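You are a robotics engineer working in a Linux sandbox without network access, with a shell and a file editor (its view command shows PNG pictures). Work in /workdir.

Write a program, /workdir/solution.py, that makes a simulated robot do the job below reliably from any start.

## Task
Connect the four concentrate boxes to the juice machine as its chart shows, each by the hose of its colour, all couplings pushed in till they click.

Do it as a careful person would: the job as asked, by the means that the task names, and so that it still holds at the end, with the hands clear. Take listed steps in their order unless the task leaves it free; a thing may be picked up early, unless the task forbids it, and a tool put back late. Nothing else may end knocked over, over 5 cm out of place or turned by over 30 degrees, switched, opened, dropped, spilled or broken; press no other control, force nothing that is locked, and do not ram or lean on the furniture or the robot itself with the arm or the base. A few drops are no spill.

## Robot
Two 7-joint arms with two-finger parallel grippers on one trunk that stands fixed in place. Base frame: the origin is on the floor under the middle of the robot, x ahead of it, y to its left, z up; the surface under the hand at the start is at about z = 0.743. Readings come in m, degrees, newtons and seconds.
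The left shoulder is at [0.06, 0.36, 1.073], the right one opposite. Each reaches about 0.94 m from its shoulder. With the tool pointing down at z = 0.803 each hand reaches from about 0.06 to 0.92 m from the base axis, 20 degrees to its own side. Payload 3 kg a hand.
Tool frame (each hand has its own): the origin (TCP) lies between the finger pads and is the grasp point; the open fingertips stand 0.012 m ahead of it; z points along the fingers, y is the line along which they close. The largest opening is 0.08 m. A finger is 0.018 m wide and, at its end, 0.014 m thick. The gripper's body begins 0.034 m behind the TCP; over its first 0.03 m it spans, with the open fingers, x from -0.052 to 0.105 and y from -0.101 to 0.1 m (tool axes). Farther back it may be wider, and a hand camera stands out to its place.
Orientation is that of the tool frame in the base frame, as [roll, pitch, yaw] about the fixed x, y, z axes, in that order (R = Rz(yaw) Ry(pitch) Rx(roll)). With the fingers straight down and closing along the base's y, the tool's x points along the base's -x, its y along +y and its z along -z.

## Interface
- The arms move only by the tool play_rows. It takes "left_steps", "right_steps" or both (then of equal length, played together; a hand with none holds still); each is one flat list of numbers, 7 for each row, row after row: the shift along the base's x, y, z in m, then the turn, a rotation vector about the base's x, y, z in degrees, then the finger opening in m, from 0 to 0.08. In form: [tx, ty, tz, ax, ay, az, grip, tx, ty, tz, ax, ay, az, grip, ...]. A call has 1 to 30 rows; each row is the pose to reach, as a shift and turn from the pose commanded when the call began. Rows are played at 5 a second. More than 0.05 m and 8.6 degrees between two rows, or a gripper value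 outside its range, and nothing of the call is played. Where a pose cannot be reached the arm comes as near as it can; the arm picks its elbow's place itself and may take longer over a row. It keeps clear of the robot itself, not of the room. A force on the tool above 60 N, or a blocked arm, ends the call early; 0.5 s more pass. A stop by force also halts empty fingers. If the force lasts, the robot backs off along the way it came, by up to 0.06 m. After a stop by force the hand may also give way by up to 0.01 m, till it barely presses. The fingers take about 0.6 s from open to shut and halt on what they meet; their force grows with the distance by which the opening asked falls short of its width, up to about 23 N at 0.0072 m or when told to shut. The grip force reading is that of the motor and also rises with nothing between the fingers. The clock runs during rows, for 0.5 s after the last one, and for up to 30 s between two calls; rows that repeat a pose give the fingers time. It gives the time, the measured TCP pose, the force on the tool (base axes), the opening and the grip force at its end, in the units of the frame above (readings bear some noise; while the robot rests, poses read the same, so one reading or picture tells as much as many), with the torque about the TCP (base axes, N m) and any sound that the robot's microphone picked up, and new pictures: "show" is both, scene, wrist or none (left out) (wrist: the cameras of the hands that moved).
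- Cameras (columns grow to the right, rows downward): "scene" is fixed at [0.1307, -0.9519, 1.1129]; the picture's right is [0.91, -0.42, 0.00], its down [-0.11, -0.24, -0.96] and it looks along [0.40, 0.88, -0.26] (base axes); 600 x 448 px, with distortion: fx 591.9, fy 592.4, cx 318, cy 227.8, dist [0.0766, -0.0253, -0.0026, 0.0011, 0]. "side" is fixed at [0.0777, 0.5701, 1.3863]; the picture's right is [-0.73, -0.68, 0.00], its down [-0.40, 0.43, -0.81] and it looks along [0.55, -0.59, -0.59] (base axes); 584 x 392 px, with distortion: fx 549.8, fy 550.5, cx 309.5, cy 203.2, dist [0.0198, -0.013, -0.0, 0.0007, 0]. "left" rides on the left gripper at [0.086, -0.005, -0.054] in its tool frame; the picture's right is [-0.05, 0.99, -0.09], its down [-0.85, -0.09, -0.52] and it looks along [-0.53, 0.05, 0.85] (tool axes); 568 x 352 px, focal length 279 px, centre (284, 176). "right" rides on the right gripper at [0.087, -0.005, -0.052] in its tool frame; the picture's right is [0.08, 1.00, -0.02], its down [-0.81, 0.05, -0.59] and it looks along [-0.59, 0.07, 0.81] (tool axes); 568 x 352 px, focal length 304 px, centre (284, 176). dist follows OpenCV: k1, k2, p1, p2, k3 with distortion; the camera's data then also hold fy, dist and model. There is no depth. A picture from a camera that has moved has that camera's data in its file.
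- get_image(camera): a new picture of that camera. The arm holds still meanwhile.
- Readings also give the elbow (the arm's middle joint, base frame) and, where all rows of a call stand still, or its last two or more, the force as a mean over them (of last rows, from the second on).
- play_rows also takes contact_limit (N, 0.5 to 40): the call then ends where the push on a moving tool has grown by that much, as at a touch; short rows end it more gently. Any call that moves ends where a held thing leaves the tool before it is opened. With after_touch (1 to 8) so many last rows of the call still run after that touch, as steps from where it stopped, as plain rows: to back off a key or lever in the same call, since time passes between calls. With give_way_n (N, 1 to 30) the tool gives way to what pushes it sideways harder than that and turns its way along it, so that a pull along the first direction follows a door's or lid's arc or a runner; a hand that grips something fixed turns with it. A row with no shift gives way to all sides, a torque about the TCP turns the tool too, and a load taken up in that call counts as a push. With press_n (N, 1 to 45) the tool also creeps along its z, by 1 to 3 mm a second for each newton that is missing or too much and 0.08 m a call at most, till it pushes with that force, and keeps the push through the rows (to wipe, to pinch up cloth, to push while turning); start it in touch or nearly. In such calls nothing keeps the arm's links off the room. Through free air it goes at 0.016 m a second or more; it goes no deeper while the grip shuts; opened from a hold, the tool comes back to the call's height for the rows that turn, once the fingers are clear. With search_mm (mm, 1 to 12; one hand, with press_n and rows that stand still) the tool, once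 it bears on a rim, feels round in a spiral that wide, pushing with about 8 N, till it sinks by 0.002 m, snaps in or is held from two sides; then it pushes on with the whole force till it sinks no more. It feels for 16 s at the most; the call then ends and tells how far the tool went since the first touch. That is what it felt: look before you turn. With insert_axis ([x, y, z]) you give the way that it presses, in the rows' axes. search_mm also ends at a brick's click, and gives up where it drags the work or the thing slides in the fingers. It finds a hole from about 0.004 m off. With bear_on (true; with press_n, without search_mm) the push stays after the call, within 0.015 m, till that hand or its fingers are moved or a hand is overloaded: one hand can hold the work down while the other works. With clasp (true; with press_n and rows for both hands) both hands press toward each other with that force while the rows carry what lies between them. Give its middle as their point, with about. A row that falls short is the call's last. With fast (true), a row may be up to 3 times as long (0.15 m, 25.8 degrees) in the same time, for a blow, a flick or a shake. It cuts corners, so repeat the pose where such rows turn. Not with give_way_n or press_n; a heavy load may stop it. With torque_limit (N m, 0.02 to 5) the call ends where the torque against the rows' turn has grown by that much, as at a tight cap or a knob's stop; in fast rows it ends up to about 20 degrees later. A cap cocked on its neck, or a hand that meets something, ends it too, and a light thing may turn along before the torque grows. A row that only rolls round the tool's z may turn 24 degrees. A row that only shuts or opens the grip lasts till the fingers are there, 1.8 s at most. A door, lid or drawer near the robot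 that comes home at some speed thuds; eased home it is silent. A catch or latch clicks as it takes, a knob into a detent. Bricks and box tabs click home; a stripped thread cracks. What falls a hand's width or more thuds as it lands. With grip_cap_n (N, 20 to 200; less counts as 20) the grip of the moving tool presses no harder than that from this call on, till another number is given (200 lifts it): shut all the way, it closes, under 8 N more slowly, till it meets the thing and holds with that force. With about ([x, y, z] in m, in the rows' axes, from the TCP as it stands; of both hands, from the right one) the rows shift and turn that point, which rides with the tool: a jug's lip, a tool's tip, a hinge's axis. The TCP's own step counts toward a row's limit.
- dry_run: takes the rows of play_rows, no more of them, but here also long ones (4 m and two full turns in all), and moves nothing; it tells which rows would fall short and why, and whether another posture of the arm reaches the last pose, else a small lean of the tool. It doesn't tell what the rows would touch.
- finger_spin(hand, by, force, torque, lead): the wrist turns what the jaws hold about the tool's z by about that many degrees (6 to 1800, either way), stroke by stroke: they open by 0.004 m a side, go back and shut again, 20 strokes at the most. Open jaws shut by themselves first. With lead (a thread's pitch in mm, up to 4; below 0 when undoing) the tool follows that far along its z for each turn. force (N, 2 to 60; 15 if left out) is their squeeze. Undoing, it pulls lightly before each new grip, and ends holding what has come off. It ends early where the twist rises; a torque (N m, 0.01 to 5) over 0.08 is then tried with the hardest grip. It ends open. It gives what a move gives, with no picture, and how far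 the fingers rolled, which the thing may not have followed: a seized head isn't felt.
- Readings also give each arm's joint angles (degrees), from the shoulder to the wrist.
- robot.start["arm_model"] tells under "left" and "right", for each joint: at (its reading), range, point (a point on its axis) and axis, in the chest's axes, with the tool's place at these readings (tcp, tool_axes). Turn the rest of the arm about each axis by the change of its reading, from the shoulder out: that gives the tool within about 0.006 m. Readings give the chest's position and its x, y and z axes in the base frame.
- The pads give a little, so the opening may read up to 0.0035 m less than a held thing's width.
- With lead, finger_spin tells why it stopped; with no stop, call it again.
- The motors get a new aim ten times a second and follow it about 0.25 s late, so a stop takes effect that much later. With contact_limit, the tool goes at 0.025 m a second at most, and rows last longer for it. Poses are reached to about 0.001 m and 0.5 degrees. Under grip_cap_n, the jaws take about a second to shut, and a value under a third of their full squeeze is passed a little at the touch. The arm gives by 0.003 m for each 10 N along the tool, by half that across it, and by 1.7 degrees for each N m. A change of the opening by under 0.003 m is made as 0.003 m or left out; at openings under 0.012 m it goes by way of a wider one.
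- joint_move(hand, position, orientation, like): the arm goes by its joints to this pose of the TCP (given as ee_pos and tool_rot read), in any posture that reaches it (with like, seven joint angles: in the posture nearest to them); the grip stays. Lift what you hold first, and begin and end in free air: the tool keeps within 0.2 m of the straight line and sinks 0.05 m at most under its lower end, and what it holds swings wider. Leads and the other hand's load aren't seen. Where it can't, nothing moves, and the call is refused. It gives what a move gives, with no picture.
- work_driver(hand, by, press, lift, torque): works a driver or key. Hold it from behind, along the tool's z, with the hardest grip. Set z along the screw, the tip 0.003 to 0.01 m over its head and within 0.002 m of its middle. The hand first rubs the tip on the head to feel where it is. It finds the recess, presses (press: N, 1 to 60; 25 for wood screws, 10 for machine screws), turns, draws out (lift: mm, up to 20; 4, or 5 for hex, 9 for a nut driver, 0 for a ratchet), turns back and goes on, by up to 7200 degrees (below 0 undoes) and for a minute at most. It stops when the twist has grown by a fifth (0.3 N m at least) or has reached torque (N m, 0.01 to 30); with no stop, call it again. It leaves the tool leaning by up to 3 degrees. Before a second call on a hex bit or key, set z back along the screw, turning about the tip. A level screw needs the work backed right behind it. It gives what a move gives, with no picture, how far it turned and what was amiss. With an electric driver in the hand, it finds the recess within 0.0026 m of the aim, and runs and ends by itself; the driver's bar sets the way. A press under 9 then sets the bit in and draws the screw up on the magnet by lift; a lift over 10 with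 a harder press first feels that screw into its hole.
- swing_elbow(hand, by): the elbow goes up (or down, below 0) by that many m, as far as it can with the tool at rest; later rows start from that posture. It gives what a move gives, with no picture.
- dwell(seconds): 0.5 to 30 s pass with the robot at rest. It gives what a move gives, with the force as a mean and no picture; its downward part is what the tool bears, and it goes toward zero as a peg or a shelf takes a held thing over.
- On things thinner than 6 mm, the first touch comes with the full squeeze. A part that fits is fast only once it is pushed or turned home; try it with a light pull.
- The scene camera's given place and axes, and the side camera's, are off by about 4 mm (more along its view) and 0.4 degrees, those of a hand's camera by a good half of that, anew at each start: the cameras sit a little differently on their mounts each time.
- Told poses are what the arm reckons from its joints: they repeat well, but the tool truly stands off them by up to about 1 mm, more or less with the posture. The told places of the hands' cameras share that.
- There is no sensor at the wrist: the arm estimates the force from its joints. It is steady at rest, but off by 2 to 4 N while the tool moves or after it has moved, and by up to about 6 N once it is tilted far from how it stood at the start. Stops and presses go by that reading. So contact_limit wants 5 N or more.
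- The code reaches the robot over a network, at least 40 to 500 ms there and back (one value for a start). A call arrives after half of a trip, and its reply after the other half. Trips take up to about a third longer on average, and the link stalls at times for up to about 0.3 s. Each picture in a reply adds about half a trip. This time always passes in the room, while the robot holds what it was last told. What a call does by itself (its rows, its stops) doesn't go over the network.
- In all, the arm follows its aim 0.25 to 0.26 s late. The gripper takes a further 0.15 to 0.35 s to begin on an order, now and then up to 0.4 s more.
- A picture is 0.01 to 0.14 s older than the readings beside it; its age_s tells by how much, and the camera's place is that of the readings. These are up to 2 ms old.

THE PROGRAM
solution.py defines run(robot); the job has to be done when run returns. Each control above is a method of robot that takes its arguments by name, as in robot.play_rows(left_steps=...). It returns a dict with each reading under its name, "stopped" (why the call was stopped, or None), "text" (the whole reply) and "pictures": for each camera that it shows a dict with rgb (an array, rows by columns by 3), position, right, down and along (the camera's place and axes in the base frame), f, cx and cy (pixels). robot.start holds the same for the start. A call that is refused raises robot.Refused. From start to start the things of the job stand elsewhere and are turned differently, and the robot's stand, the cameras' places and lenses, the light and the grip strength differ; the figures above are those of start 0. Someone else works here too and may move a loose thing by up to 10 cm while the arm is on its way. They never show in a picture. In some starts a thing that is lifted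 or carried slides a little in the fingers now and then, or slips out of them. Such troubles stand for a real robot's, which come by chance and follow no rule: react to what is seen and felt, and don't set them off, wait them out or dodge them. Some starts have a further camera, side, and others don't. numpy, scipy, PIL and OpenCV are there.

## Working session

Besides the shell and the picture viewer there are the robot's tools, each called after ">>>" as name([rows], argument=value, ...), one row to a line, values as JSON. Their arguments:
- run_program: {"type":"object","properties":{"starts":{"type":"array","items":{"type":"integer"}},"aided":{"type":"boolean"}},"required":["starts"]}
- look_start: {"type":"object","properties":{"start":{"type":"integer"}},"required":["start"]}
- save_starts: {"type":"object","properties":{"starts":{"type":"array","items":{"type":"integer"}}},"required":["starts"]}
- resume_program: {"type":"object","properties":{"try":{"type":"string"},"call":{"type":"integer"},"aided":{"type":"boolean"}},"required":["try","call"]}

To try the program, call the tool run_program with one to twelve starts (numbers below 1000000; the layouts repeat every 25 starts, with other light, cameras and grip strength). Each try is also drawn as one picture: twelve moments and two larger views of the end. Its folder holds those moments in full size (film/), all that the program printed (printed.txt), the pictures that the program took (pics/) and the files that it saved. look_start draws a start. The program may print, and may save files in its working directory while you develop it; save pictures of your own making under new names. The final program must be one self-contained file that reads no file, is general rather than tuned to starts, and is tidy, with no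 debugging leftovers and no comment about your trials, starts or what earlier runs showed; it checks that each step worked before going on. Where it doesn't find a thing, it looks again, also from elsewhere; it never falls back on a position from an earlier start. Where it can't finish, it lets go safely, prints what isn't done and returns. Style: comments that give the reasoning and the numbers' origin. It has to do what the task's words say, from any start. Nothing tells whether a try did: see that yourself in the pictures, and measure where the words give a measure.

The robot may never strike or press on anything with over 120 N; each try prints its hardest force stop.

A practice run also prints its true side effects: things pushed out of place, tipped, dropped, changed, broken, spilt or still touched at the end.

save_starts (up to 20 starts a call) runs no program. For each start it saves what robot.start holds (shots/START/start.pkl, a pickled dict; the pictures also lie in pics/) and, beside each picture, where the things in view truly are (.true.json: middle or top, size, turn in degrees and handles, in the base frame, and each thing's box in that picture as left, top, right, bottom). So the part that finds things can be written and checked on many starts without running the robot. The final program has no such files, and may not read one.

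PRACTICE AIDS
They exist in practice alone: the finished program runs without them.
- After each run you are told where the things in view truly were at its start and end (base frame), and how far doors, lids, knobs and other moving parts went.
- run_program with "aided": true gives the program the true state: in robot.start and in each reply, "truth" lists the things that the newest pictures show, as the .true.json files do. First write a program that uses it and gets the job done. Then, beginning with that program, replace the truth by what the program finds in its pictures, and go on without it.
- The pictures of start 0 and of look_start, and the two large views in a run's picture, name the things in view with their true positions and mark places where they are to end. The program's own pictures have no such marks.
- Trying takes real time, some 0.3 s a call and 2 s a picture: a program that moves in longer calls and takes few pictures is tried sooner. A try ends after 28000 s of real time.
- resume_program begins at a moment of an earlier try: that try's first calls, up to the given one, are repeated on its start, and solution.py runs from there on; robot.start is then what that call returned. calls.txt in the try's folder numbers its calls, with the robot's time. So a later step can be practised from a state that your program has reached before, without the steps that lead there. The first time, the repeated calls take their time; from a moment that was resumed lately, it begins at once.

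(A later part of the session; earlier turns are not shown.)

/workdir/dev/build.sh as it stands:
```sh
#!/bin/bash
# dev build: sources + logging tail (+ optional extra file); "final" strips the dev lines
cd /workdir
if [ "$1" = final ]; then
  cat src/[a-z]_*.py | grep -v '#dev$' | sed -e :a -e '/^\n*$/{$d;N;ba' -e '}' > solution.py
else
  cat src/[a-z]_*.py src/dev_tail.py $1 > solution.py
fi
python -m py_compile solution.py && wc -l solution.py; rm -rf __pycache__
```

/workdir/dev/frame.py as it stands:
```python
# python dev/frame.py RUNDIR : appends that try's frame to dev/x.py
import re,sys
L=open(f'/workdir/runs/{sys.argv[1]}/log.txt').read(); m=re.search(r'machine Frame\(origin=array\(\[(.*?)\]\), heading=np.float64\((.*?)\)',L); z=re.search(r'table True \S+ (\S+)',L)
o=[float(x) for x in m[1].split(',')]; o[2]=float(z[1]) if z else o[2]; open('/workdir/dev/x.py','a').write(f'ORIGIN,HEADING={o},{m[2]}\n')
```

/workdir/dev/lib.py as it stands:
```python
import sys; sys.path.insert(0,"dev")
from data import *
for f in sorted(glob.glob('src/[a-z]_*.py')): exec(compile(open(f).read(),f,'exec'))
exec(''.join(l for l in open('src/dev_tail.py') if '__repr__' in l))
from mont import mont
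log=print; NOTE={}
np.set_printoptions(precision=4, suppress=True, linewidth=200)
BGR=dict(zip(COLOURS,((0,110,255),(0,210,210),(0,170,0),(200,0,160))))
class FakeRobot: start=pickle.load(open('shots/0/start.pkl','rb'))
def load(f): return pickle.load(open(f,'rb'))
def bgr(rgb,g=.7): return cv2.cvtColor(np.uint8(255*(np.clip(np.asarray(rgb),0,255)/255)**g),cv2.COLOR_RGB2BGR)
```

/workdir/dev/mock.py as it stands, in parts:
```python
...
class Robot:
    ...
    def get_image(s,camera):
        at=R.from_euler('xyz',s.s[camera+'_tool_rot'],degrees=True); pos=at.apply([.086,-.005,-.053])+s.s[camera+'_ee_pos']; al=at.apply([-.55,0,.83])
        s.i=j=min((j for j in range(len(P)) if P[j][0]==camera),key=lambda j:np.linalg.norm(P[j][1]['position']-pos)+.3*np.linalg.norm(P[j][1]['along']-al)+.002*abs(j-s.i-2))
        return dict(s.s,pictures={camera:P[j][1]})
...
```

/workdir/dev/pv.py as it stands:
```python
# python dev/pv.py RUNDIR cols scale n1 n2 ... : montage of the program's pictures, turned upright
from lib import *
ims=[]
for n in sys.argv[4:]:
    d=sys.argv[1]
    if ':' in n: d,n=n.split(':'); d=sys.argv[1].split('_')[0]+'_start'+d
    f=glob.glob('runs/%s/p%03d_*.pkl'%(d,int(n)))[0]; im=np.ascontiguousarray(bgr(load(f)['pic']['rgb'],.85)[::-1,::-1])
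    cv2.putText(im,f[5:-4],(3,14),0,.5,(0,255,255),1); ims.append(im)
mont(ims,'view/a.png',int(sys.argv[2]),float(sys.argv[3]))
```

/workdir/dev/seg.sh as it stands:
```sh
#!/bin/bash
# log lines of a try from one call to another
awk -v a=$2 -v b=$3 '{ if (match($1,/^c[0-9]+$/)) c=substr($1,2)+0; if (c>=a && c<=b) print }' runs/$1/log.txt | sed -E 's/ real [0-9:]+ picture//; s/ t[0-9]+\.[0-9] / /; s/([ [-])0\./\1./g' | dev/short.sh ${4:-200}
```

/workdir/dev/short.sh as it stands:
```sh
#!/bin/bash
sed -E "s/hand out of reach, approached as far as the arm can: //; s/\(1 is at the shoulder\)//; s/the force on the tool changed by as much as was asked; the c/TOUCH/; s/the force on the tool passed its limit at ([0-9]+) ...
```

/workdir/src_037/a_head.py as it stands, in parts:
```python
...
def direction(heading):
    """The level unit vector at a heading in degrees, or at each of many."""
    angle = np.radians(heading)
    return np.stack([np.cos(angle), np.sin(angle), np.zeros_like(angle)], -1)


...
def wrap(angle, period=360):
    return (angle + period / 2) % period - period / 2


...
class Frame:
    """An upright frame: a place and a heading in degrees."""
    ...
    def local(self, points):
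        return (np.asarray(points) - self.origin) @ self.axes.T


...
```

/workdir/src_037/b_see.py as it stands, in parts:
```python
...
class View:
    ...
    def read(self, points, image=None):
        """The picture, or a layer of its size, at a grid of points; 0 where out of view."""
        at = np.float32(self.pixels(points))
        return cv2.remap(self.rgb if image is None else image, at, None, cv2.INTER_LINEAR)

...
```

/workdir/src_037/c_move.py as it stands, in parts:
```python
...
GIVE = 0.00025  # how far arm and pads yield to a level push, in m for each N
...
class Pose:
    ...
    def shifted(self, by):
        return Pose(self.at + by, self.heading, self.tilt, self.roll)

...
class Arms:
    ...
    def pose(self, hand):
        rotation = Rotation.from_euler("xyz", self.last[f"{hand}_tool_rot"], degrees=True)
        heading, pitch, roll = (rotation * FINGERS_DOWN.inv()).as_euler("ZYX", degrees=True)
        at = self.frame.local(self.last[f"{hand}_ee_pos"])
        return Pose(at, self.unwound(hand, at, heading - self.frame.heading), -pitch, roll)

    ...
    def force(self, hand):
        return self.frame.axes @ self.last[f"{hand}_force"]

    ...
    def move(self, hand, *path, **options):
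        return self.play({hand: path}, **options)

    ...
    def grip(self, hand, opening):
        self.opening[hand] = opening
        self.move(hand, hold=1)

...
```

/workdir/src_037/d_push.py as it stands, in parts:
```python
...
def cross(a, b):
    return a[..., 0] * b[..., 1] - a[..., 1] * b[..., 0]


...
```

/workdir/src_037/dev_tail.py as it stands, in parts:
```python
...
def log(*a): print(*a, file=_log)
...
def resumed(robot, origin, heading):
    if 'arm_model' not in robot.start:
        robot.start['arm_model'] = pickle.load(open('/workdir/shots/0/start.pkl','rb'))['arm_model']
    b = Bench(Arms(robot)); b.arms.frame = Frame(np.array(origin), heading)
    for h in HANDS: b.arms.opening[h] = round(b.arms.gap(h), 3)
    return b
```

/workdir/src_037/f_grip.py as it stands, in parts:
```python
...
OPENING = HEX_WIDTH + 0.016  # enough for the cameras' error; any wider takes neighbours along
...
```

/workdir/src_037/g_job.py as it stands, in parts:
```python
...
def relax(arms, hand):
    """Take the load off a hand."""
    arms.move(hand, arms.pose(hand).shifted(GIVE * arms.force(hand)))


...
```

```bash
cd /workdir && cat > dev/x.py <<'E'
def show(arms, tag):
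    l = arms.last; hand = HAND
    T = [t for t in l.get('truth') or [] if t['name'].startswith(('orange coupling', 'orange conc')) and abs(arms.frame.local(t['centre'])[1] - arms.pose(hand).at[1]) < .1]
    print(tag, arms.pose(hand).at, 'F', l[hand + '_force'], 'T', l[hand + '_torque'], l[hand + '_finger_gap'], [(arms.frame.local(t['centre']).round(3).tolist(), t['yaw'], t['tilt']) for t in T], l['stopped'] or '', [x for x in l['text'].split('\n') if 'heard' in x])
def run(robot):
    b = resumed(robot, ORIGIN, HEADING); arms = b.arms; hand = HAND; arms.opening[hand] = 0
    show(arms, 'start')
    for cam in ('scene', hand):
        r = robot.get_image(camera=cam)
    for i in range(2):
        arms.last = robot.dwell(seconds=.5); show(arms, 'dwell')
    for i in range(7):
        arms.move(hand, arms.pose(hand).shifted([-.001, 0, 0]), step=.0005); show(arms, 'back')
    arms.grip(hand, OPENING); show(arms, 'open')
HAND='left'
E
python dev/frame.py 037_start503; dev/build.sh dev/x.py; dev/seg.sh 034_start503 232 246 200
```

```text
1559 solution.py
 c232 l [-.0649 .3961 .0583] -3 30 1 F [-1.7,.1,-.7] g .026 J 3 29 -17 -19 
 c233 l [-.0651 .3957 .0583] -3 30 1 F [-2.3,-1.5,-.4] g .0053 J 3 29 -17 -19 
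 c234 l [-.0636 .3959 .057 ] -1 27 -2 F [-5.2,2.0,1.0] g .0053 J 7 29 -13 -20 MISS .006 {gw2} 
 depth [-.0128 .0005 .0005] False slack .0054
 c235 l [-.0643 .3947 .0562] -2 30 -0 F [-3.7,2.1,-1.2] g .0053 J 7 30 -17 -21 MISS .008 {gw2} 
 depth [-.0134 -.0007 -.0003] False slack .0054
 c236 l [-.0642 .3939 .0567] -5 30 0 F [-5.3,1.0,-2.1] g .0055 J 9 28 -18 -23 MISS .009 {gw2} 
 depth [-.0133 -.0015 .0002] False slack .0054
 c237 l [-.0642 .394 .0581] 2 32 -5 F [-5.4,2.2,-2.2] g .0053 J 16 27 -21 -19 MISS .009 {gw2} 
 depth [-.0133 -.0014 .0016] False slack .0054
 c238 p047_left
NOTE regrip
 c239 l [-.0645 .3945 .058 ] 2 32 -5 F [-2.8,.7,-1.9] g .0053 J 16 27 -21 -19 
 c240 l [-.0637 .3951 .0593] 2 32 -5 F [-.7,.5,-1.9] g .0262 J 16 27 -21 -19 
 c241 l [-.0471 .3928 .0567] -3 29 1 F [-1.3,.6,-.9] g .0262 J 2 34 -14 -23 
 c242 l [-.0473 .3928 .0565] -3 29 1 F [-1.7,.7,-1.1] g .0168 J 2 34 -14 -23 ['IN 28 -7']
 c243 p048_left
 c244 l [-.0511 .391 .0542] -3 30 1 F [5.9,-1.6,-.7] g .017 J 4 33 -15 -23 OVER107['heard: snap','IN 22 -4']
plug orange/box CLICK
 c245 l [-.0511 .391 .0543] -3 29 1 F [3.2,-1.8,-.1] g .017 J 3 33 -15 -23 ['IN 22 -4']
 c246 l [-.0511 .391 .0543] -3 29 1 F [.5,.1,-2.8] g .034 J 4 33 -15 -23 
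```

>>> resume_program(try="037_start503", call=238, aided=true)

```text
start 503: the program ran to its end; ended at 876 s after 12 calls; force stops 3, the hardest at 61 N; side effects: none; picture: runs/038_start503/film.png
truly, at the start (base frame, m): orange hose middle [0.609, -0.064, 0.745]; orange coupling middle [0.578, 0.219, 0.75], turned 178.0 degrees; orange coupling middle [0.616, -0.35, 0.75], turned 137.0 degrees; green hose middle [0.494, -0.212, 0.745]; green coupling middle [0.388, 0.042, 0.75], turned 141.0 degrees; green coupling middle [0.473, -0.484, 0.75], turned -6.0 degrees; purple hose middle [0.548, -0.213, 0.745]; purple coupling middle [0.495, 0.067, 0.75], turned 158.0 degrees; purple coupling middle [0.576, -0.498, 0.75], turned 170.0 degrees; yellow hose middle [0.639, -0.009, 0.745]; yellow coupling middle [0.583, 0.268, 0.75], turned -177.0 degrees; yellow coupling middle [0.658, -0.294, 0.75], turned 166.0 degrees; apple concentrate box middle [0.747, 0.147, 0.836], turned -86.0 degrees; orange concentrate box middle [0.777, 0.296, 0.836], turned -91.0 degrees; grape concentrate box middle [0.778, -0.308, 0.836], turned -85.0 degrees; pineapple concentrate box middle [0.77, -0.527, 0.836], turned -86.0 degrees
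truly, at the end (base frame, m): orange hose middle [0.56, 0.1, 0.745]; orange coupling middle [0.658, 0.365, 0.75], turned 149.0 degrees; orange coupling middle [0.55, -0.177, 0.75], turned -173.0 degrees; green hose middle [0.576, -0.029, 0.767]; green coupling middle [0.697, 0.144, 0.791], turned 47.0 degrees; green coupling middle [0.71, -0.181, 0.791], turned -125.0 degrees; purple hose middle [0.519, -0.212, 0.745]; purple coupling middle [0.496, 0.073, 0.75], turned -174.0 degrees; purple coupling middle [0.563, -0.492, 0.75], turned -162.0 degrees; yellow hose middle [0.61, -0.333, 0.761]; yellow coupling middle [0.709, -0.123, 0.791], turned -82.0 degrees; yellow coupling middle [0.724, -0.52, 0.791], turned -166.0 degrees; orange concentrate box middle [0.784, 0.296, 0.836], turned -88.0 degrees; apple concentrate box middle [0.79, 0.148, 0.836], turned -88.0 degrees
start [-0.0355  0.3981  0.056 ] F [-23.7, -0.3, 1.0] T [0.2, -0.04, -0.02] 0.017 [([-0.019, 0.398, 0.05], 146.0, 90), ([0.075, 0.393, 0.095], -91.0, 0)]  ['heard: snap']
dwell [-0.04    0.3975  0.0556] F [-13.4, -1.3, 2.2] T [0.21, -0.14, -0.09] 0.0173 [([-0.031, 0.397, 0.052], 175.0, 89), ([0.078, 0.392, 0.095], -88.0, 0)]  []
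dwell [-0.0399  0.3976  0.0554] F [-13.3, -1.1, 1.9] T [0.19, -0.13, -0.06] 0.0173 [([-0.031, 0.397, 0.052], 175.0, 89), ([0.078, 0.392, 0.095], -88.0, 0)]  []
back [-0.04    0.3974  0.0552] F [-10.6, 0.5, 1.1] T [0.27, -0.06, 0.08] 0.0173 [([-0.031, 0.397, 0.052], 175.0, 89), ([0.078, 0.392, 0.095], -88.0, 0)]  []
back [-0.04    0.3975  0.0551] F [-7.2, -0.6, 0.5] T [0.26, -0.08, 0.0] 0.0173 [([-0.031, 0.397, 0.052], 176.0, 89), ([0.078, 0.392, 0.095], -88.0, 0)]  []
back [-0.0401  0.3976  0.0549] F [-4.4, -0.5, -0.2] T [0.26, -0.05, 0.0] 0.0173 [([-0.031, 0.397, 0.052], 175.0, 89), ([0.078, 0.392, 0.095], -88.0, 0)]  []
back [-0.0401  0.3976  0.0549] F [-1.9, 0.0, -0.5] T [0.27, -0.06, -0.01] 0.0173 [([-0.031, 0.397, 0.052], 176.0, 89), ([0.078, 0.392, 0.095], -88.0, 0)]  []
back [-0.041   0.3979  0.0551] F [-1.9, 0.2, -1.5] T [0.3, -0.11, -0.01] 0.0173 [([-0.032, 0.397, 0.052], 176.0, 89), ([0.078, 0.392, 0.095], -88.0, 0)]  []
back [-0.0425  0.3988  0.0551] F [-1.3, 0.1, -1.7] T [0.29, -0.06, -0.04] 0.0173 [([-0.033, 0.398, 0.052], 175.0, 89), ([0.078, 0.392, 0.095], -88.0, 0)]  []
back [-0.0429  0.3979  0.055 ] F [-0.7, -0.3, -1.3] T [0.26, 0.02, 0.0] 0.0173 [([-0.034, 0.397, 0.052], 176.0, 89), ([0.078, 0.392, 0.095], -88.0, 0)]  []
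open [-0.0428  0.3979  0.055 ] F [-0.7, -0.3, -1.2] T [0.23, 0.04, -0.01] 0.0343 [([-0.046, 0.465, 0.009], 149.0, 90), ([0.078, 0.392, 0.095], -88.0, 0)]  []
```

```bash
cd /workdir && cat > dev/x.py <<'E'
def show(arms, tag):
    l = arms.last; hand = HAND; p = arms.pose(hand)
    T = [t for t in l.get('truth') or [] if t['name'].startswith(('orange coupling', 'orange conc')) and abs(arms.frame.local(t['centre'])[1] - arms.pose(hand).at[1]) < .1]
    print(tag, p.at, '%.1f %.1f' % (p.heading, p.tilt), 'F', l[hand + '_force'], [(arms.frame.local(t['centre']).round(3).tolist(), t['yaw'], t['tilt']) for t in T], (l['stopped'] or '')[-90:-50], [x for x in l['text'].split('\n') if 'heard' in x])
def run(robot):
    b = resumed(robot, ORIGIN, HEADING); arms = b.arms; hand = HAND; arms.opening[hand] = 0
    h = -3; inward = direction(h)
    show(arms, 'start')
    for i in range(10):
        arms.move(hand, arms.pose(hand).shifted(.0005 * inward), step=.0005); show(arms, 'in')
        if arms.heard['snap']: break
    for i in range(6):
        arms.last = robot.dwell(seconds=.5); show(arms, 'dwell')
HAND='left'
E
python dev/frame.py 037_start503; dev/build.sh dev/x.py
```

```text
1558 solution.py
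```

>>> resume_program(try="037_start503", call=237, aided=true)

```text
start 503: the program ran to its end; ended at 875 s after 15 calls; force stops 3, the hardest at 61 N; side effects: ju orange a is still touched; picture: runs/039_start503/film.png
truly, at the start (base frame, m): orange hose middle [0.609, -0.064, 0.745]; orange coupling middle [0.578, 0.219, 0.75], turned 178.0 degrees; orange coupling middle [0.616, -0.35, 0.75], turned 137.0 degrees; green hose middle [0.494, -0.212, 0.745]; green coupling middle [0.388, 0.042, 0.75], turned 141.0 degrees; green coupling middle [0.473, -0.484, 0.75], turned -6.0 degrees; purple hose middle [0.548, -0.213, 0.745]; purple coupling middle [0.495, 0.067, 0.75], turned 158.0 degrees; purple coupling middle [0.576, -0.498, 0.75], turned 170.0 degrees; yellow hose middle [0.639, -0.009, 0.745]; yellow coupling middle [0.583, 0.268, 0.75], turned -177.0 degrees; yellow coupling middle [0.658, -0.294, 0.75], turned 166.0 degrees; apple concentrate box middle [0.747, 0.147, 0.836], turned -86.0 degrees; orange concentrate box middle [0.777, 0.296, 0.836], turned -91.0 degrees; grape concentrate box middle [0.778, -0.308, 0.836], turned -85.0 degrees; pineapple concentrate box middle [0.77, -0.527, 0.836], turned -86.0 degrees
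truly, at the end (base frame, m): orange hose middle [0.549, 0.099, 0.753]; orange coupling middle [0.685, 0.297, 0.79], turned 17.0 degrees; orange coupling middle [0.55, -0.176, 0.75], turned -173.0 degrees; green hose middle [0.576, -0.029, 0.767]; green coupling middle [0.697, 0.144, 0.791], turned 47.0 degrees; green coupling middle [0.71, -0.181, 0.791], turned -125.0 degrees; purple hose middle [0.519, -0.212, 0.745]; purple coupling middle [0.496, 0.073, 0.75], turned -175.0 degrees; purple coupling middle [0.563, -0.492, 0.75], turned -162.0 degrees; yellow hose middle [0.61, -0.333, 0.761]; yellow coupling middle [0.709, -0.123, 0.791], turned -82.0 degrees; yellow coupling middle [0.724, -0.52, 0.791], turned -166.0 degrees; orange concentrate box middle [0.782, 0.297, 0.836], turned -89.0 degrees; apple concentrate box middle [0.79, 0.148, 0.836], turned -88.0 degrees
start [-0.037   0.3981  0.0559] -3.2 29.6 F [-21.4, 1.2, 2.1] [([-0.02, 0.398, 0.05], 80.0, 90), ([0.075, 0.393, 0.095], -91.0, 0)]  []
in [-0.037   0.3981  0.0558] -3.1 29.7 F [-21.5, 1.2, 2.0] [([-0.02, 0.398, 0.05], 75.0, 90), ([0.075, 0.393, 0.095], -91.0, 0)]  []
in [-0.037   0.3981  0.0559] -3.1 29.6 F [-23.7, 1.4, 1.5] [([-0.02, 0.398, 0.05], 78.0, 90), ([0.075, 0.393, 0.095], -91.0, 0)]  []
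in [-0.037   0.3981  0.0559] -3.1 29.6 F [-24.1, 1.4, 1.8] [([-0.02, 0.398, 0.05], 82.0, 90), ([0.075, 0.393, 0.095], -91.0, 0)]  []
in [-0.037   0.3981  0.0558] -3.2 29.7 F [-27.6, 1.0, 4.1] [([-0.02, 0.398, 0.05], 74.0, 90), ([0.075, 0.393, 0.095], -91.0, 0)]  []
in [-0.0369  0.3981  0.0558] -3.2 29.7 F [-27.5, 1.1, 3.8] [([-0.02, 0.398, 0.05], 71.0, 90), ([0.075, 0.393, 0.095], -91.0, 0)]  []
in [-0.0369  0.3982  0.0559] -3.2 29.5 F [-29.4, 0.8, 2.9] [([-0.02, 0.398, 0.05], 83.0, 90), ([0.075, 0.393, 0.095], -91.0, 0)]  []
in [-0.0369  0.3982  0.0559] -3.2 29.5 F [-29.5, 0.7, 3.0] [([-0.02, 0.398, 0.05], 85.0, 90), ([0.075, 0.393, 0.095], -91.0, 0)]  []
in [-0.0368  0.3982  0.0559] -3.2 29.5 F [-29.5, 0.7, 2.9] [([-0.02, 0.398, 0.05], 84.0, 90), ([0.075, 0.393, 0.095], -91.0, 0)]  []
in [-0.0346  0.3979  0.0558] -3.1 29.6 F [-26.9, 1.3, 2.9] [([-0.018, 0.398, 0.05], 67.0, 90), ([0.075, 0.393, 0.095], -91.0, 0)]  ['heard: snap']
dwell [-0.0343  0.3978  0.0558] -3.2 29.6 F [-26.8, 1.3, 3.5] [([-0.017, 0.398, 0.05], 72.0, 90), ([0.075, 0.393, 0.095], -91.0, 0)]  []
dwell [-0.0342  0.3978  0.0558] -3.2 29.5 F [-26.8, 1.0, 3.6] [([-0.017, 0.398, 0.05], 78.0, 90), ([0.075, 0.393, 0.095], -91.0, 0)]  []
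dwell [-0.0342  0.3978  0.0559] -3.2 29.5 F [-26.7, 1.1, 3.6] [([-0.017, 0.398, 0.05], 81.0, 90), ([0.075, 0.393, 0.095], -91.0, 0)]  []
dwell [-0.0342  0.3978  0.0559] -3.2 29.4 F [-26.6, 0.8, 3.6] [([-0.017, 0.398, 0.05], 84.0, 90), ([0.075, 0.393, 0.095], -91.0, 0)]  []
dwell [-0.0333  0.3964  0.0543] -3.3 29.5 F [-23.0, -3.1, 1.3] [([-0.021, 0.396, 0.049], 18.0, 93), ([0.076, 0.393, 0.095], -89.0, 0)]  []
dwell [-0.0332  0.3964  0.0544] -3.4 29.5 F [-22.9, -2.8, 1.1] [([-0.021, 0.396, 0.049], 17.0, 93), ([0.076, 0.393, 0.095], -89.0, 0)]  []
```

```bash
cd /workdir && tail -16 runs/039_start503/calls.txt | tr '\n' ';'; echo; sed -n '236,240p' runs/037_start503/calls.txt | tr '\n' ';'; tail -13 runs/038_start503/calls.txt | head -5 | tr '\n' ';'
python - <<'E'
s=open('/workdir/dev/x.py').read()
a=s.index("    show(arms, 'start')"); b=s.index("HAND='left'")
s=s[:a]+"""    arms.move(hand, arms.pose(hand).shifted(.0048 * inward), step=.005); show(arms, 'in')
    relax(arms, hand); show(arms, 'relax')
    for i in range(4):
        arms.last = robot.dwell(seconds=3); show(arms, 'dwell')
    for rep in range(3):
        arms.move(hand, arms.pose(hand).shifted(GIVE * (27 * inward + arms.force(hand))), step=.005); show(arms, 'load')
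        arms.last = robot.dwell(seconds=4); show(arms, 'dwell')
"""+s[b:]
open('/workdir/dev/x.py','w').write(s)
E
dev/build.sh dev/x.py
```

```text
237 858.6 s play_rows;238 859.6 s play_rows;239 860.7 s play_rows;240 861.7 s play_rows;241 862.8 s play_rows;242 863.8 s play_rows;243 864.9 s play_rows;244 865.9 s play_rows;245 866.9 s play_rows;246 867.9 s play_rows;247 869.1 s dwell;248 870.2 s dwell;249 871.3 s dwell;250 872.4 s dwell;251 873.5 s dwell;252 874.7 s dwell;
236 855.2 s play_rows;237 858.6 s play_rows;238 862.0 s play_rows;239 862.9 s play_rows;240 864.7 s play_rows;238 862.0 s play_rows;239 862.2 s get_image;240 862.9 s get_image;241 864.1 s dwell;242 865.2 s dwell;1559 solution.py
```

>>> resume_program(try="037_start503", call=237, aided=true)

```text
start 503: the program ran to its end; ended at 891 s after 12 calls; force stops 0; side effects: ju orange a is still touched; picture: runs/040_start503/film.png
truly, at the start (base frame, m): orange hose middle [0.609, -0.064, 0.745]; orange coupling middle [0.578, 0.219, 0.75], turned 178.0 degrees; orange coupling middle [0.616, -0.35, 0.75], turned 137.0 degrees; green hose middle [0.494, -0.212, 0.745]; green coupling middle [0.388, 0.042, 0.75], turned 141.0 degrees; green coupling middle [0.473, -0.484, 0.75], turned -6.0 degrees; purple hose middle [0.548, -0.213, 0.745]; purple coupling middle [0.495, 0.067, 0.75], turned 158.0 degrees; purple coupling middle [0.576, -0.498, 0.75], turned 170.0 degrees; yellow hose middle [0.639, -0.009, 0.745]; yellow coupling middle [0.583, 0.268, 0.75], turned -177.0 degrees; yellow coupling middle [0.658, -0.294, 0.75], turned 166.0 degrees; apple concentrate box middle [0.747, 0.147, 0.836], turned -86.0 degrees; orange concentrate box middle [0.777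, 0.296, 0.836], turned -91.0 degrees; grape concentrate box middle [0.778, -0.308, 0.836], turned -85.0 degrees; pineapple concentrate box middle [0.77, -0.527, 0.836], turned -86.0 degrees
truly, at the end (base frame, m): orange hose middle [0.551, 0.101, 0.754]; orange coupling middle [0.686, 0.299, 0.791], turned 92.0 degrees; orange coupling middle [0.549, -0.176, 0.75], turned -173.0 degrees; green hose middle [0.576, -0.029, 0.767]; green coupling middle [0.697, 0.144, 0.791], turned 47.0 degrees; green coupling middle [0.71, -0.181, 0.791], turned -125.0 degrees; purple hose middle [0.519, -0.212, 0.745]; purple coupling middle [0.496, 0.073, 0.75], turned -175.0 degrees; purple coupling middle [0.563, -0.492, 0.75], turned -162.0 degrees; yellow hose middle [0.61, -0.333, 0.761]; yellow coupling middle [0.709, -0.123, 0.791], turned -82.0 degrees; yellow coupling middle [0.724, -0.52, 0.791], turned -166.0 degrees; orange concentrate box middle [0.781, 0.297, 0.836], turned -91.0 degrees; apple concentrate box middle [0.79, 0.148, 0.836], turned -88.0 degrees
in [-0.0369  0.3981  0.056 ] -3.2 29.4 F [-33.2, 1.5, 3.8] [([-0.02, 0.398, 0.05], 99.0, 90), ([0.075, 0.393, 0.095], -91.0, 0)]  []
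relax [-0.0369  0.3982  0.0559] -3.2 29.6 F [-10.8, 0.0, -1.3] [([-0.02, 0.398, 0.05], 82.0, 90), ([0.075, 0.393, 0.095], -91.0, 0)]  []
dwell [-0.0369  0.3982  0.0558] -3.2 29.7 F [-11.0, 0.0, -1.6] [([-0.02, 0.398, 0.05], 69.0, 90), ([0.075, 0.393, 0.095], -91.0, 0)]  []
dwell [-0.0369  0.3982  0.0558] -3.2 29.7 F [-11.1, 0.1, -1.6] [([-0.02, 0.398, 0.05], 68.0, 90), ([0.075, 0.393, 0.095], -91.0, 0)]  []
dwell [-0.0369  0.3982  0.0558] -3.2 29.7 F [-10.8, 0.0, -1.5] [([-0.02, 0.398, 0.05], 68.0, 90), ([0.075, 0.393, 0.095], -91.0, 0)]  []
dwell [-0.0369  0.3982  0.0558] -3.2 29.7 F [-10.8, 0.2, -1.6] [([-0.02, 0.398, 0.05], 67.0, 90), ([0.075, 0.393, 0.095], -91.0, 0)]  []
load [-0.0368  0.3982  0.0558] -3.2 29.7 F [-20.8, 0.4, 1.0] [([-0.02, 0.398, 0.05], 71.0, 90), ([0.075, 0.393, 0.095], -91.0, 0)]  []
dwell [-0.0368  0.3982  0.0558] -3.2 29.6 F [-20.2, 0.5, 0.7] [([-0.02, 0.398, 0.05], 74.0, 90), ([0.075, 0.393, 0.095], -91.0, 0)]  []
load [-0.0368  0.3982  0.0559] -3.2 29.6 F [-26.5, 1.1, 2.1] [([-0.02, 0.398, 0.05], 79.0, 90), ([0.075, 0.393, 0.095], -91.0, 0)]  []
dwell [-0.0367  0.3982  0.0559] -3.2 29.5 F [-26.6, 1.1, 2.2] [([-0.02, 0.398, 0.05], 78.0, 90), ([0.075, 0.393, 0.095], -91.0, 0)]  []
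load [-0.0366  0.3982  0.0559] -3.2 29.4 F [-26.0, 0.8, 0.6] [([-0.02, 0.398, 0.05], 90.0, 90), ([0.075, 0.393, 0.095], -91.0, 0)]  []
dwell [-0.0365  0.3982  0.056 ] -3.2 29.3 F [-26.0, 0.7, 0.5] [([-0.02, 0.398, 0.05], 92.0, 90), ([0.075, 0.393, 0.095], -91.0, 0)]  []
```

```bash
cd /workdir && python - <<'E'
s=open('/workdir/dev/x.py').read()
a=s.index("    arms.move(hand, arms.pose(hand).shifted(.0048"); b=s.index("HAND='left'")
s=s[:a]+"""    arms.move(hand, arms.pose(hand).shifted(.003 * inward), step=.005)
    for i in range(6):
        arms.move(hand, arms.pose(hand).shifted(.001 * inward), step=.005)
        if arms.heard['snap']: break
    show(arms, 'in')
    arms.move(hand, arms.pose(hand).shifted(.00035 * arms.force(hand))); show(arms, 'relax')
    for i in range(2):
        arms.last = robot.dwell(seconds=10); show(arms, 'dwell')
    arms.move(hand, arms.pose(hand).shifted(.00035 * (27 * inward + arms.force(hand))), step=.005); show(arms, 'load')
    for rep in range(4):
        arms.last = robot.dwell(seconds=5); show(arms, 'dwell')
"""+s[b:]
open('/workdir/dev/x.py','w').write(s)
E
dev/build.sh dev/x.py
```

```text
1563 solution.py
```

>>> resume_program(try="037_start503", call=237, aided=true)

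```text
start 503: the program ran to its end; ended at 907 s after 11 calls; force stops 0; side effects: ju orange a is still touched; picture: runs/041_start503/film.png
truly, at the start (base frame, m): orange hose middle [0.609, -0.064, 0.745]; orange coupling middle [0.578, 0.219, 0.75], turned 178.0 degrees; orange coupling middle [0.616, -0.35, 0.75], turned 137.0 degrees; green hose middle [0.494, -0.212, 0.745]; green coupling middle [0.388, 0.042, 0.75], turned 141.0 degrees; green coupling middle [0.473, -0.484, 0.75], turned -6.0 degrees; purple hose middle [0.548, -0.213, 0.745]; purple coupling middle [0.495, 0.067, 0.75], turned 158.0 degrees; purple coupling middle [0.576, -0.498, 0.75], turned 170.0 degrees; yellow hose middle [0.639, -0.009, 0.745]; yellow coupling middle [0.583, 0.268, 0.75], turned -177.0 degrees; yellow coupling middle [0.658, -0.294, 0.75], turned 166.0 degrees; apple concentrate box middle [0.747, 0.147, 0.836], turned -86.0 degrees; orange concentrate box middle [0.777, 0.296, 0.836], turned -91.0 degrees; grape concentrate box middle [0.778, -0.308, 0.836], turned -85.0 degrees; pineapple concentrate box middle [0.77, -0.527, 0.836], turned -86.0 degrees
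truly, at the end (base frame, m): orange hose middle [0.552, 0.1, 0.754]; orange coupling middle [0.689, 0.299, 0.791], turned 87.0 degrees; orange coupling middle [0.549, -0.176, 0.75], turned -173.0 degrees; green hose middle [0.576, -0.029, 0.767]; green coupling middle [0.697, 0.144, 0.791], turned 47.0 degrees; green coupling middle [0.71, -0.181, 0.791], turned -125.0 degrees; purple hose middle [0.519, -0.212, 0.745]; purple coupling middle [0.496, 0.073, 0.75], turned -175.0 degrees; purple coupling middle [0.563, -0.492, 0.75], turned -162.0 degrees; yellow hose middle [0.61, -0.333, 0.761]; yellow coupling middle [0.709, -0.123, 0.791], turned -82.0 degrees; yellow coupling middle [0.724, -0.52, 0.791], turned -166.0 degrees; orange concentrate box middle [0.781, 0.297, 0.836], turned -91.0 degrees; apple concentrate box middle [0.79, 0.148, 0.836], turned -88.0 degrees
in [-0.0341  0.3979  0.0559] -3.2 29.5 F [-27.0, 0.5, 1.9] [([-0.017, 0.398, 0.05], 86.0, 90), ([0.075, 0.393, 0.095], -91.0, 0)]  ['heard: snap']
relax [-0.0341  0.3979  0.0559] -3.2 29.6 F [-0.3, -1.3, -4.1] [([-0.017, 0.398, 0.05], 81.0, 90), ([0.075, 0.393, 0.095], -91.0, 0)]  []
dwell [-0.0341  0.398   0.0558] -3.3 29.9 F [-0.8, -1.5, -4.6] [([-0.017, 0.398, 0.05], 63.0, 90), ([0.075, 0.393, 0.095], -91.0, 0)]  []
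dwell [-0.0341  0.398   0.0558] -3.3 29.9 F [-0.9, -1.3, -4.5] [([-0.017, 0.398, 0.05], 70.0, 90), ([0.075, 0.393, 0.095], -91.0, 0)]  []
load [-0.0341  0.398   0.056 ] -3.2 29.7 F [-26.8, 0.1, 2.8] [([-0.017, 0.398, 0.05], 89.0, 90), ([0.075, 0.393, 0.095], -91.0, 0)]  []
dwell [-0.034   0.3979  0.0559] -3.1 29.7 F [-26.7, -0.3, 2.6] [([-0.017, 0.398, 0.05], 89.0, 90), ([0.075, 0.393, 0.095], -91.0, 0)]  []
dwell [-0.034   0.3979  0.0559] -3.1 29.6 F [-26.5, -0.4, 2.6] [([-0.017, 0.398, 0.05], 88.0, 90), ([0.075, 0.393, 0.095], -91.0, 0)]  []
dwell [-0.034   0.3979  0.0559] -3.1 29.5 F [-26.4, -0.5, 2.7] [([-0.017, 0.398, 0.05], 88.0, 90), ([0.075, 0.393, 0.095], -91.0, 0)]  []
dwell [-0.034   0.3979  0.0559] -3.1 29.5 F [-26.3, -0.6, 2.7] [([-0.017, 0.398, 0.05], 87.0, 90), ([0.075, 0.393, 0.095], -91.0, 0)]  []
```

```bash
cd /workdir && for d in runs/035* runs/036*; do echo $d; cut -c1-130 $d/printed.txt | sed -E "s/([ [(-])0\./\1./g; s/ +/ /g; s/'snap': //; s/, 'pop'://"; done
python - <<'E'
import glob,re,numpy as np
R=[]
for f in sorted(glob.glob('/workdir/runs/03[47]*/log.txt')+glob.glob('/workdir/runs/026*/log.txt')):
    prev=''
    for l in open(f):
        if 'search_mm' in l and 'contact_limit' in prev:
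            m=re.search(r'([lr]) \[\s*(\S+)\s+(\S+).*J (\S+) (\S+) (\S+) (\S+)',prev); R.append((m[1],float(m[3]),*map(int,m.groups()[3:])))
        prev=l
j5=np.abs([r[3] for r in R]); print(len(R),np.percentile(j5,[50,75,90,95,99]))
print([r for r in R if abs(r[3])>42])
E
```

```text
runs/035_start507
26 3 (-.035 -.218 .0567 h-6 t29) [-17. 1.1 4.2] [-.11 .17 .1 ] {0 0}
34 3 (-.030 -.221 .0564 h-6 t29) [-17. -.7 2.7] [-.29 .25 -.11] {1 0}
out {1 0} .0171 None
search (-.029 -.220 .0571 h-5 t29) sank
26 0 (-.029 -.220 .0568 h-6 t29) [-20.2 .8 5.6] [-.15 .26 -.04] {1 0}
34 0 (-.029 -.221 .0567 h-5 t29) [-29.9 .7 7. ] [-.13 .23 .18] {1 0}
42 0 (-.029 -.221 .0565 h-5 t29) [-36. .4 8.9] [-.12 .35 .19] {1 0}
42 0 (-.029 -.221 .0564 h-5 t29) [-42.1 -. 10.4] [-.2 .39 .23] {1 0}
42 0 (-.029 -.222 .0564 h-5 t29) [-42. -. 10.3] [-.2 .37 .24] {1 0}
out {1 0} .0171 None
search (-.030 -.220 .0567 h-5 t29) sank
26 1.5 (-.030 -.220 .0563 h-6 t29) [-20.1 -.5 6.1] [.01 .26 .11] {1 0}
34 1.5 (-.029 -.221 .0562 h-6 t29) [-29.3 -.8 7.9] [-.16 .16 .1 ] {1 0}
42 1.5 (-.029 -.222 .0562 h-5 t29) [-35.6 -2.4 9.7] [-.33 .25 .09] {1 0}
42 1.5 (-.028 -.223 .0560 h-6 t29) [-41.2 -1.8 10. ] [-.21 .15 .17] {1 0}
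42 1.5 (-.028 -.224 .0557 h-5 t29) [-1. .3 2.3] [-.1 .19 .08] {1 0}
out {1 0} .0174 None
search (-.031 -.225 .0541 h-4 t29) None
runs/036_start514
26 (.650 -.338 .7899 h1 t30) [-12.5 5.9 1.9] 0
29 (.653 -.336 .7901 h1 t29) [-18.8 6.4 -.4] 0
32 (.655 -.334 .7895 h1 t30) [-21.9 6.7 2.6] 0
35 (.656 -.334 .7894 h1 t30) [-32.7 4.5 -2.6] 1
337 [ 13.  23.  36.  55. 111.]
[('r', -0.4601, 5, 55, 2, -66), ('r', -0.0296, -7, 44, -13, -15), ('r', -0.0886, 145, 108, 6, -72), ('l', 0.4155, -28, 118, 16, -114), ('l', 0.2049, 140, 116, 3, -65), ('r', -0.4104, 132, 111, 27, -97), ('r', -0.387, 45, 60, -24, -82), ('l', 0.0877, -9, -55, 5, 76), ('r', -0.4657, 3, 59, 6, -75), ('r', 0.2358, 2, -48, 27, 78), ('r', -0.4103, 133, 111, 27, -96), ('r', -0.4114, 129, 113, 30, -97), ('l', 0.4223, 21, 44, -18, -45), ('r', -0.4141, -1, 107, 3, -111), ('r', -0.3875, -19, 111, 9, -103), ('r', 0.0289, -18, -49, 4, 81), ('r', -0.0248, -25, -53, -2, 82), ('r', -0.0871, -29, -49, -9, 74), ('r', -0.0865, -32, -69, -10, 95), ('l', 0.0873, -6, -56, 7, 76), ('r', -0.4079, 29, 45, -20, -55), ('r', -0.4538, 12, 74, 0, -90), ('r', -0.4293, 37, 57, -17, -78), ('r', -0.4318, 19, 102, -4, -118), ('r', -0.4274, 39, 68, -18, -90)]
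```

```bash
cd /workdir && cat > dev/tr.py <<'E'
# python dev/tr.py RUNDIR words n1 n2 .. : true places (machine frame) of things in some pictures
from lib import *
for n in sys.argv[3:]:
    f=glob.glob('runs/%s/p%03d_*.pkl'%(sys.argv[1],int(n)))[0]; p=load(f); fr=Frame(*p['note']['machine'])
    print(n,[(t['name'][:10],*fr.local(t['centre']).round(3).tolist(),round(float(wrap(t['yaw']+90-fr.heading))),t['tilt']) for t in p['truth'] if 'yaw' in t and any(w in t['name'] for w in sys.argv[2].split(','))])
E
dev/build.sh >/dev/null; python dev/tr.py 037_start514 "pineapple,yellow coup" 61 62 63 64 66 2>&1; python dev/pv.py 037_start514 2 0.9 61 62 63 64; dev/seg.sh 037_start514 386 404 150
```

```text
61 [('yellow cou', -0.165, 0.281, 0.009, -83, 89), ('yellow cou', -0.202, -0.287, 0.008, 97, 90), ('pineapple ', 0.073, -0.429, 0.094, 1, 0)]
62 [('yellow cou', -0.208, 0.009, 0.009, -81, 88), ('yellow cou', -0.024, -0.469, 0.049, -180, 92), ('pineapple ', 0.073, -0.467, 0.094, 1, 0)]
63 [('yellow cou', -0.21, 0.013, 0.009, -80, 88), ('yellow cou', -0.026, -0.435, 0.049, 173, 91), ('pineapple ', 0.067, -0.447, 0.094, -7, 0)]
64 [('yellow cou', -0.21, 0.013, 0.009, -80, 88), ('yellow cou', -0.026, -0.432, 0.05, 172, 88), ('pineapple ', 0.068, -0.444, 0.094, -7, 0)]
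66 [('yellow cou', -0.21, 0.013, 0.009, -80, 88), ('yellow cou', -0.049, -0.427, 0.05, 179, 88)]
 c386 r [-.0352 -.4317 .0563] 2 30 0 F [-2.5,4.3,1.1] g .0175 J 19 102 -5 -117 ['IN 10 -6']
 c387 r [-.0351 -.4318 .0563] 2 30 0 F [-.7,2.7,1.0] g .0175 J 19 102 -4 -118 {cl7} TOUCH ['IN 10 -6']
 c388 r [-.0347 -.4333 .0555] 2 31 -0 F [-14.3,9.0,12.5] g .0175 J 15 106 -2 -120 {pr18,se6} ['went: [.0006,-.0015,-.0008]','IN 10 -5']
 depth [ .0062 -.0012 -.001 ] False slack .0000
 c389 r [-.0335 -.431 .0548] 2 30 0 F [-18.5,6.8,4.4] g .0175 J 35 64 -14 -87 MISS .004 ['IN 10 -5']
 depth [ .0075 .0011 -.0017] False slack .0000
 c390 r [-.0329 -.4297 .0564] 1 27 1 F [-2.1,2.8,-1.2] g .0175 J 18 65 -4 -79 {pr18,se6} SANK; the comm ['went: [.0005,.0011,.0017]','IN 10 -6']
 depth [ .0081 .0024 -.0001] False slack .0000
 c391 r [-.0326 -.4291 .0545] 2 30 0 F [-22.9,7.0,3.9] g .0175 J 38 66 -16 -90 MISS .006 ['IN 9 -5']
 depth [ .0084 .003 -.002 ] False slack .0000
 c392 p072_right
 c393 r [-.0327 -.4289 .0544] 2 30 -0 F [-1.5,1.1,.9] g .0175 J 38 65 -17 -89 MISS .006 ['IN 9 -5']
 c394 r [-.0551 -.4286 .0544] 2 30 -0 F [3.7,3.5,-1.0] g .0175 J 45 59 -21 -87 ['IN 10 -5']
plug yellow/box NONE
 c395 r [-.0544 -.4258 .0538] 3 29 -0 F [-.4,8.1,.5] g .0175 J 43 63 -19 -89 {cl11} TOUCH ['IN 10 -5']
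 c396 r [-.056 -.4294 .0536] 2 29 -0 F [-1.3,2.6,2.5] g .0175 J 44 61 -20 -88 {cl11} TOUCH ['IN 10 -5']
 c397 r [-.0555 -.429 .0531] 2 30 -0 F [-.2,3.1,.4] g .0343 J 45 60 -21 -87 
 c398 r [-.1199 -.4301 .31 ] 2 0 0 F [-.5,4.3,-1.2] g .0343 J -39 -2 56 -15 {cl11} 
 c399 l [-.2619 .2758 .4753] 0 17 -0 F [-.5,.8,-1.7] g .0799 J 7 -1 63 21 
 c399 r [-.2612 -.2637 .4752] -0 17 0 F [-1.0,2.5,-.1] g .0799 J -13 -15 67 17 
 c400 p073_left
 c401 p074_right
boxes .90 h79 .080 .418 0 | .91 h137 .073 .220 9 | .94 h333 .079 -.256 0 | .52 h98 -.004 -.330 0 | .89 h106 .060 -.430 0
plan yellow z8* n7 > .075 -.430 0
 c402 r [-.0994 -.419 .2494] 18 -0 -0 F [-.4,2.9,1.0] g .0399 J -45 6 49 -35 
 c402 l [-.2998 .6223 .4661] 0 -0 -0 F [-1.1,.6,-.7] g .0799 J -25 -14 83 -16 
 c403 r [-.0579 -.4022 .0805] 19 42 -1 F [-.8,2.6,.7] g .0399 J -7 119 23 -140 {cl11} 
 c404 r [-.0311 -.4044 .0801] 18 42 -0 F [-5.0,1.9,.8] g .0399 J -7 115 22 -135 {cl37} 
```

View /workdir/view/a.png

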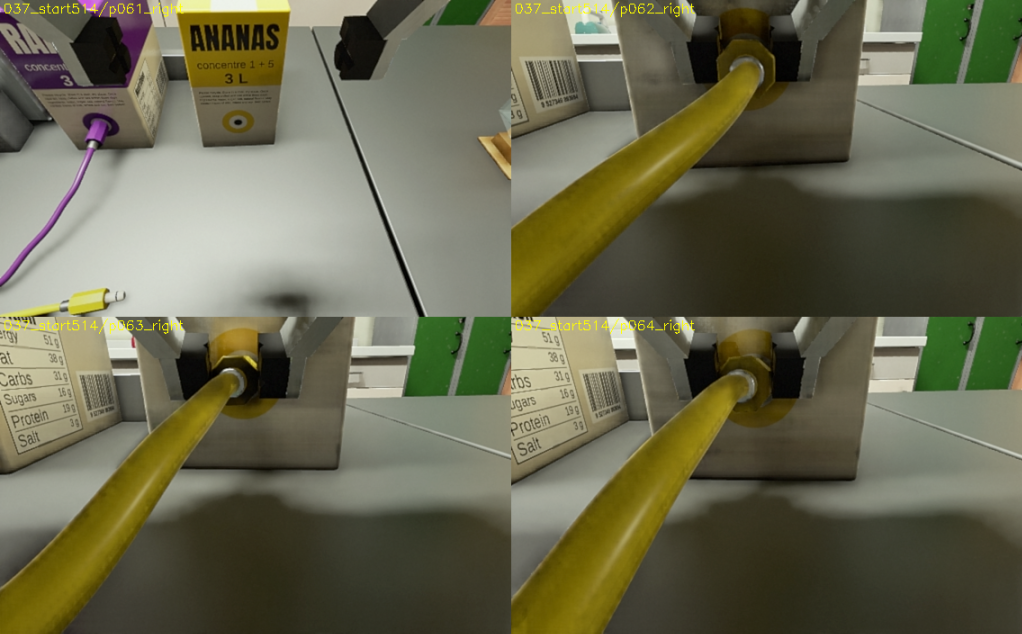

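```bash
cd /workdir && cat > dev/kin.py <<'E'
from lib import *
S=pickle.load(open('shots/0/start.pkl','rb')); M=S['arm_model']; CH=np.array(S['chest position'])
def fk(h,q):
    m=M[h]; R=np.eye(3); t=np.zeros(3); P=[];A=[]
    for a0,p,a,x in zip(m['at'],np.array(m['point']),np.array(m['axis']),q):
        P.append(R@p+t); A.append(R@a); r=Rotation.from_rotvec(a/np.linalg.norm(a)*np.radians(x-a0)).as_matrix(); t=R@(p-r@p)+t; R=R@r
    tcp=R@m['tcp']+t; P=np.array(P);A=np.array(A)
    return tcp+CH,R@np.array(m['tool_axes']).T,np.vstack([np.cross(A,tcp-P).T,A.T]),P[3]+CH
def ik(h,q,p,R,n=30,lam=.03):
    q=np.array(q,float)
    for _ in range(n):
        p0,R0,J,_e=fk(h,q); e=np.r_[p-p0,Rotation.from_matrix(R@R0.T).as_rotvec()]
        q+=np.degrees(J.T@np.linalg.solve(J@J.T+lam**2*np.eye(6),e))
    return q,np.linalg.norm(e)
if __name__=='__main__':
    st=load('runs/037_start514/p062_right.pkl')['state']; q0=np.array(st['right_joint angles']); p,R,J,e=fk('right',q0); print(p,st['right_ee_pos'],M['right']['range'])
    for sgn in (1,-1):
        q=q0.copy(); v0=np.eye(7)[4]*sgn
        for i in range(41):
            J=fk('right',q); v=np.linalg.svd(J[2])[2][-1]; v*=np.sign(v@v0); v0=v
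            if i%4==0: print(q.round(),J[3].round(3),np.linalg.svd(J[2])[1][-1].round(3))
            q,_=ik('right',q+5*v,p,R,lam=.003)
        print()
E
python dev/kin.py
```

```text
[ 0.6509 -0.5441  0.7912] [0.6514, -0.5444, 0.7908] [[-164.0, 164.0], [-99.0, 99.0], [-164.0, 164.0], [6.0, 174.0], [-164.0, 164.0], [-33.0, 179.0], [-209.0, 119.0]]
[-43.  44.  36. 116.  71. -14. -95.] [ 0.286 -0.508  1.256] 0.045
[ -46.   46.   39.  113.   83.  -16. -109.] [ 0.286 -0.518  1.248] 0.019
[ -54.   53.   50.  110.   84.  -24. -117.] [ 0.277 -0.553  1.222] 0.043
[ -62.   62.   61.  109.   80.  -34. -123.] [ 0.265 -0.588  1.184] 0.077
[ -67.   73.   70.  107.   75.  -44. -128.] [ 0.254 -0.615  1.136] 0.107
[ -70.   85.   78.  106.   69.  -54. -134.] [ 0.245 -0.629  1.081] 0.13
[ -71.   98.   87.  104.   63.  -64. -141.] [ 0.239 -0.629  1.026] 0.143
[ -71.  110.   95.  102.   56.  -72. -149.] [ 0.237 -0.615  0.974] 0.149
[ -68.  121.  105.  100.   48.  -80. -156.] [ 0.24  -0.592  0.93 ] 0.149
[ -63.  130.  116.   99.   41.  -86. -164.] [ 0.245 -0.563  0.897] 0.148
[ -56.  138.  129.   97.   33.  -90. -172.] [ 0.253 -0.533  0.874] 0.149

[-43.  44.  36. 116.  71. -14. -95.] [ 0.286 -0.508  1.256] 0.045
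[-43.  42.  34. 120.  57. -13. -81.] [ 0.284 -0.506  1.26 ] 0.077
[-42.  41.  31. 123.  44. -13. -67.] [ 0.283 -0.504  1.263] 0.109
[-41.  41.  28. 125.  30. -13. -53.] [ 0.281 -0.503  1.266] 0.139
[-40.  40.  25. 126.  15. -13. -40.] [ 0.28  -0.503  1.267] 0.165
[-39.  39.  21. 127.   1. -13. -26.] [ 0.28  -0.502  1.268] 0.181
[-38.  39.  16. 127. -13. -13. -13.] [ 0.281 -0.501  1.268] 0.173
[-36.  39.  12. 125. -27. -13.   0.] [ 0.282 -0.5    1.267] 0.141
[-35.  40.   9. 123. -41. -13.  14.] [ 0.284 -0.5    1.265] 0.107
[-33.  40.   5. 121. -55. -13.  28.] [ 0.287 -0.499  1.262] 0.075
[-32.  41.   3. 117. -68. -14.  42.] [ 0.29  -0.498  1.259] 0.045
```

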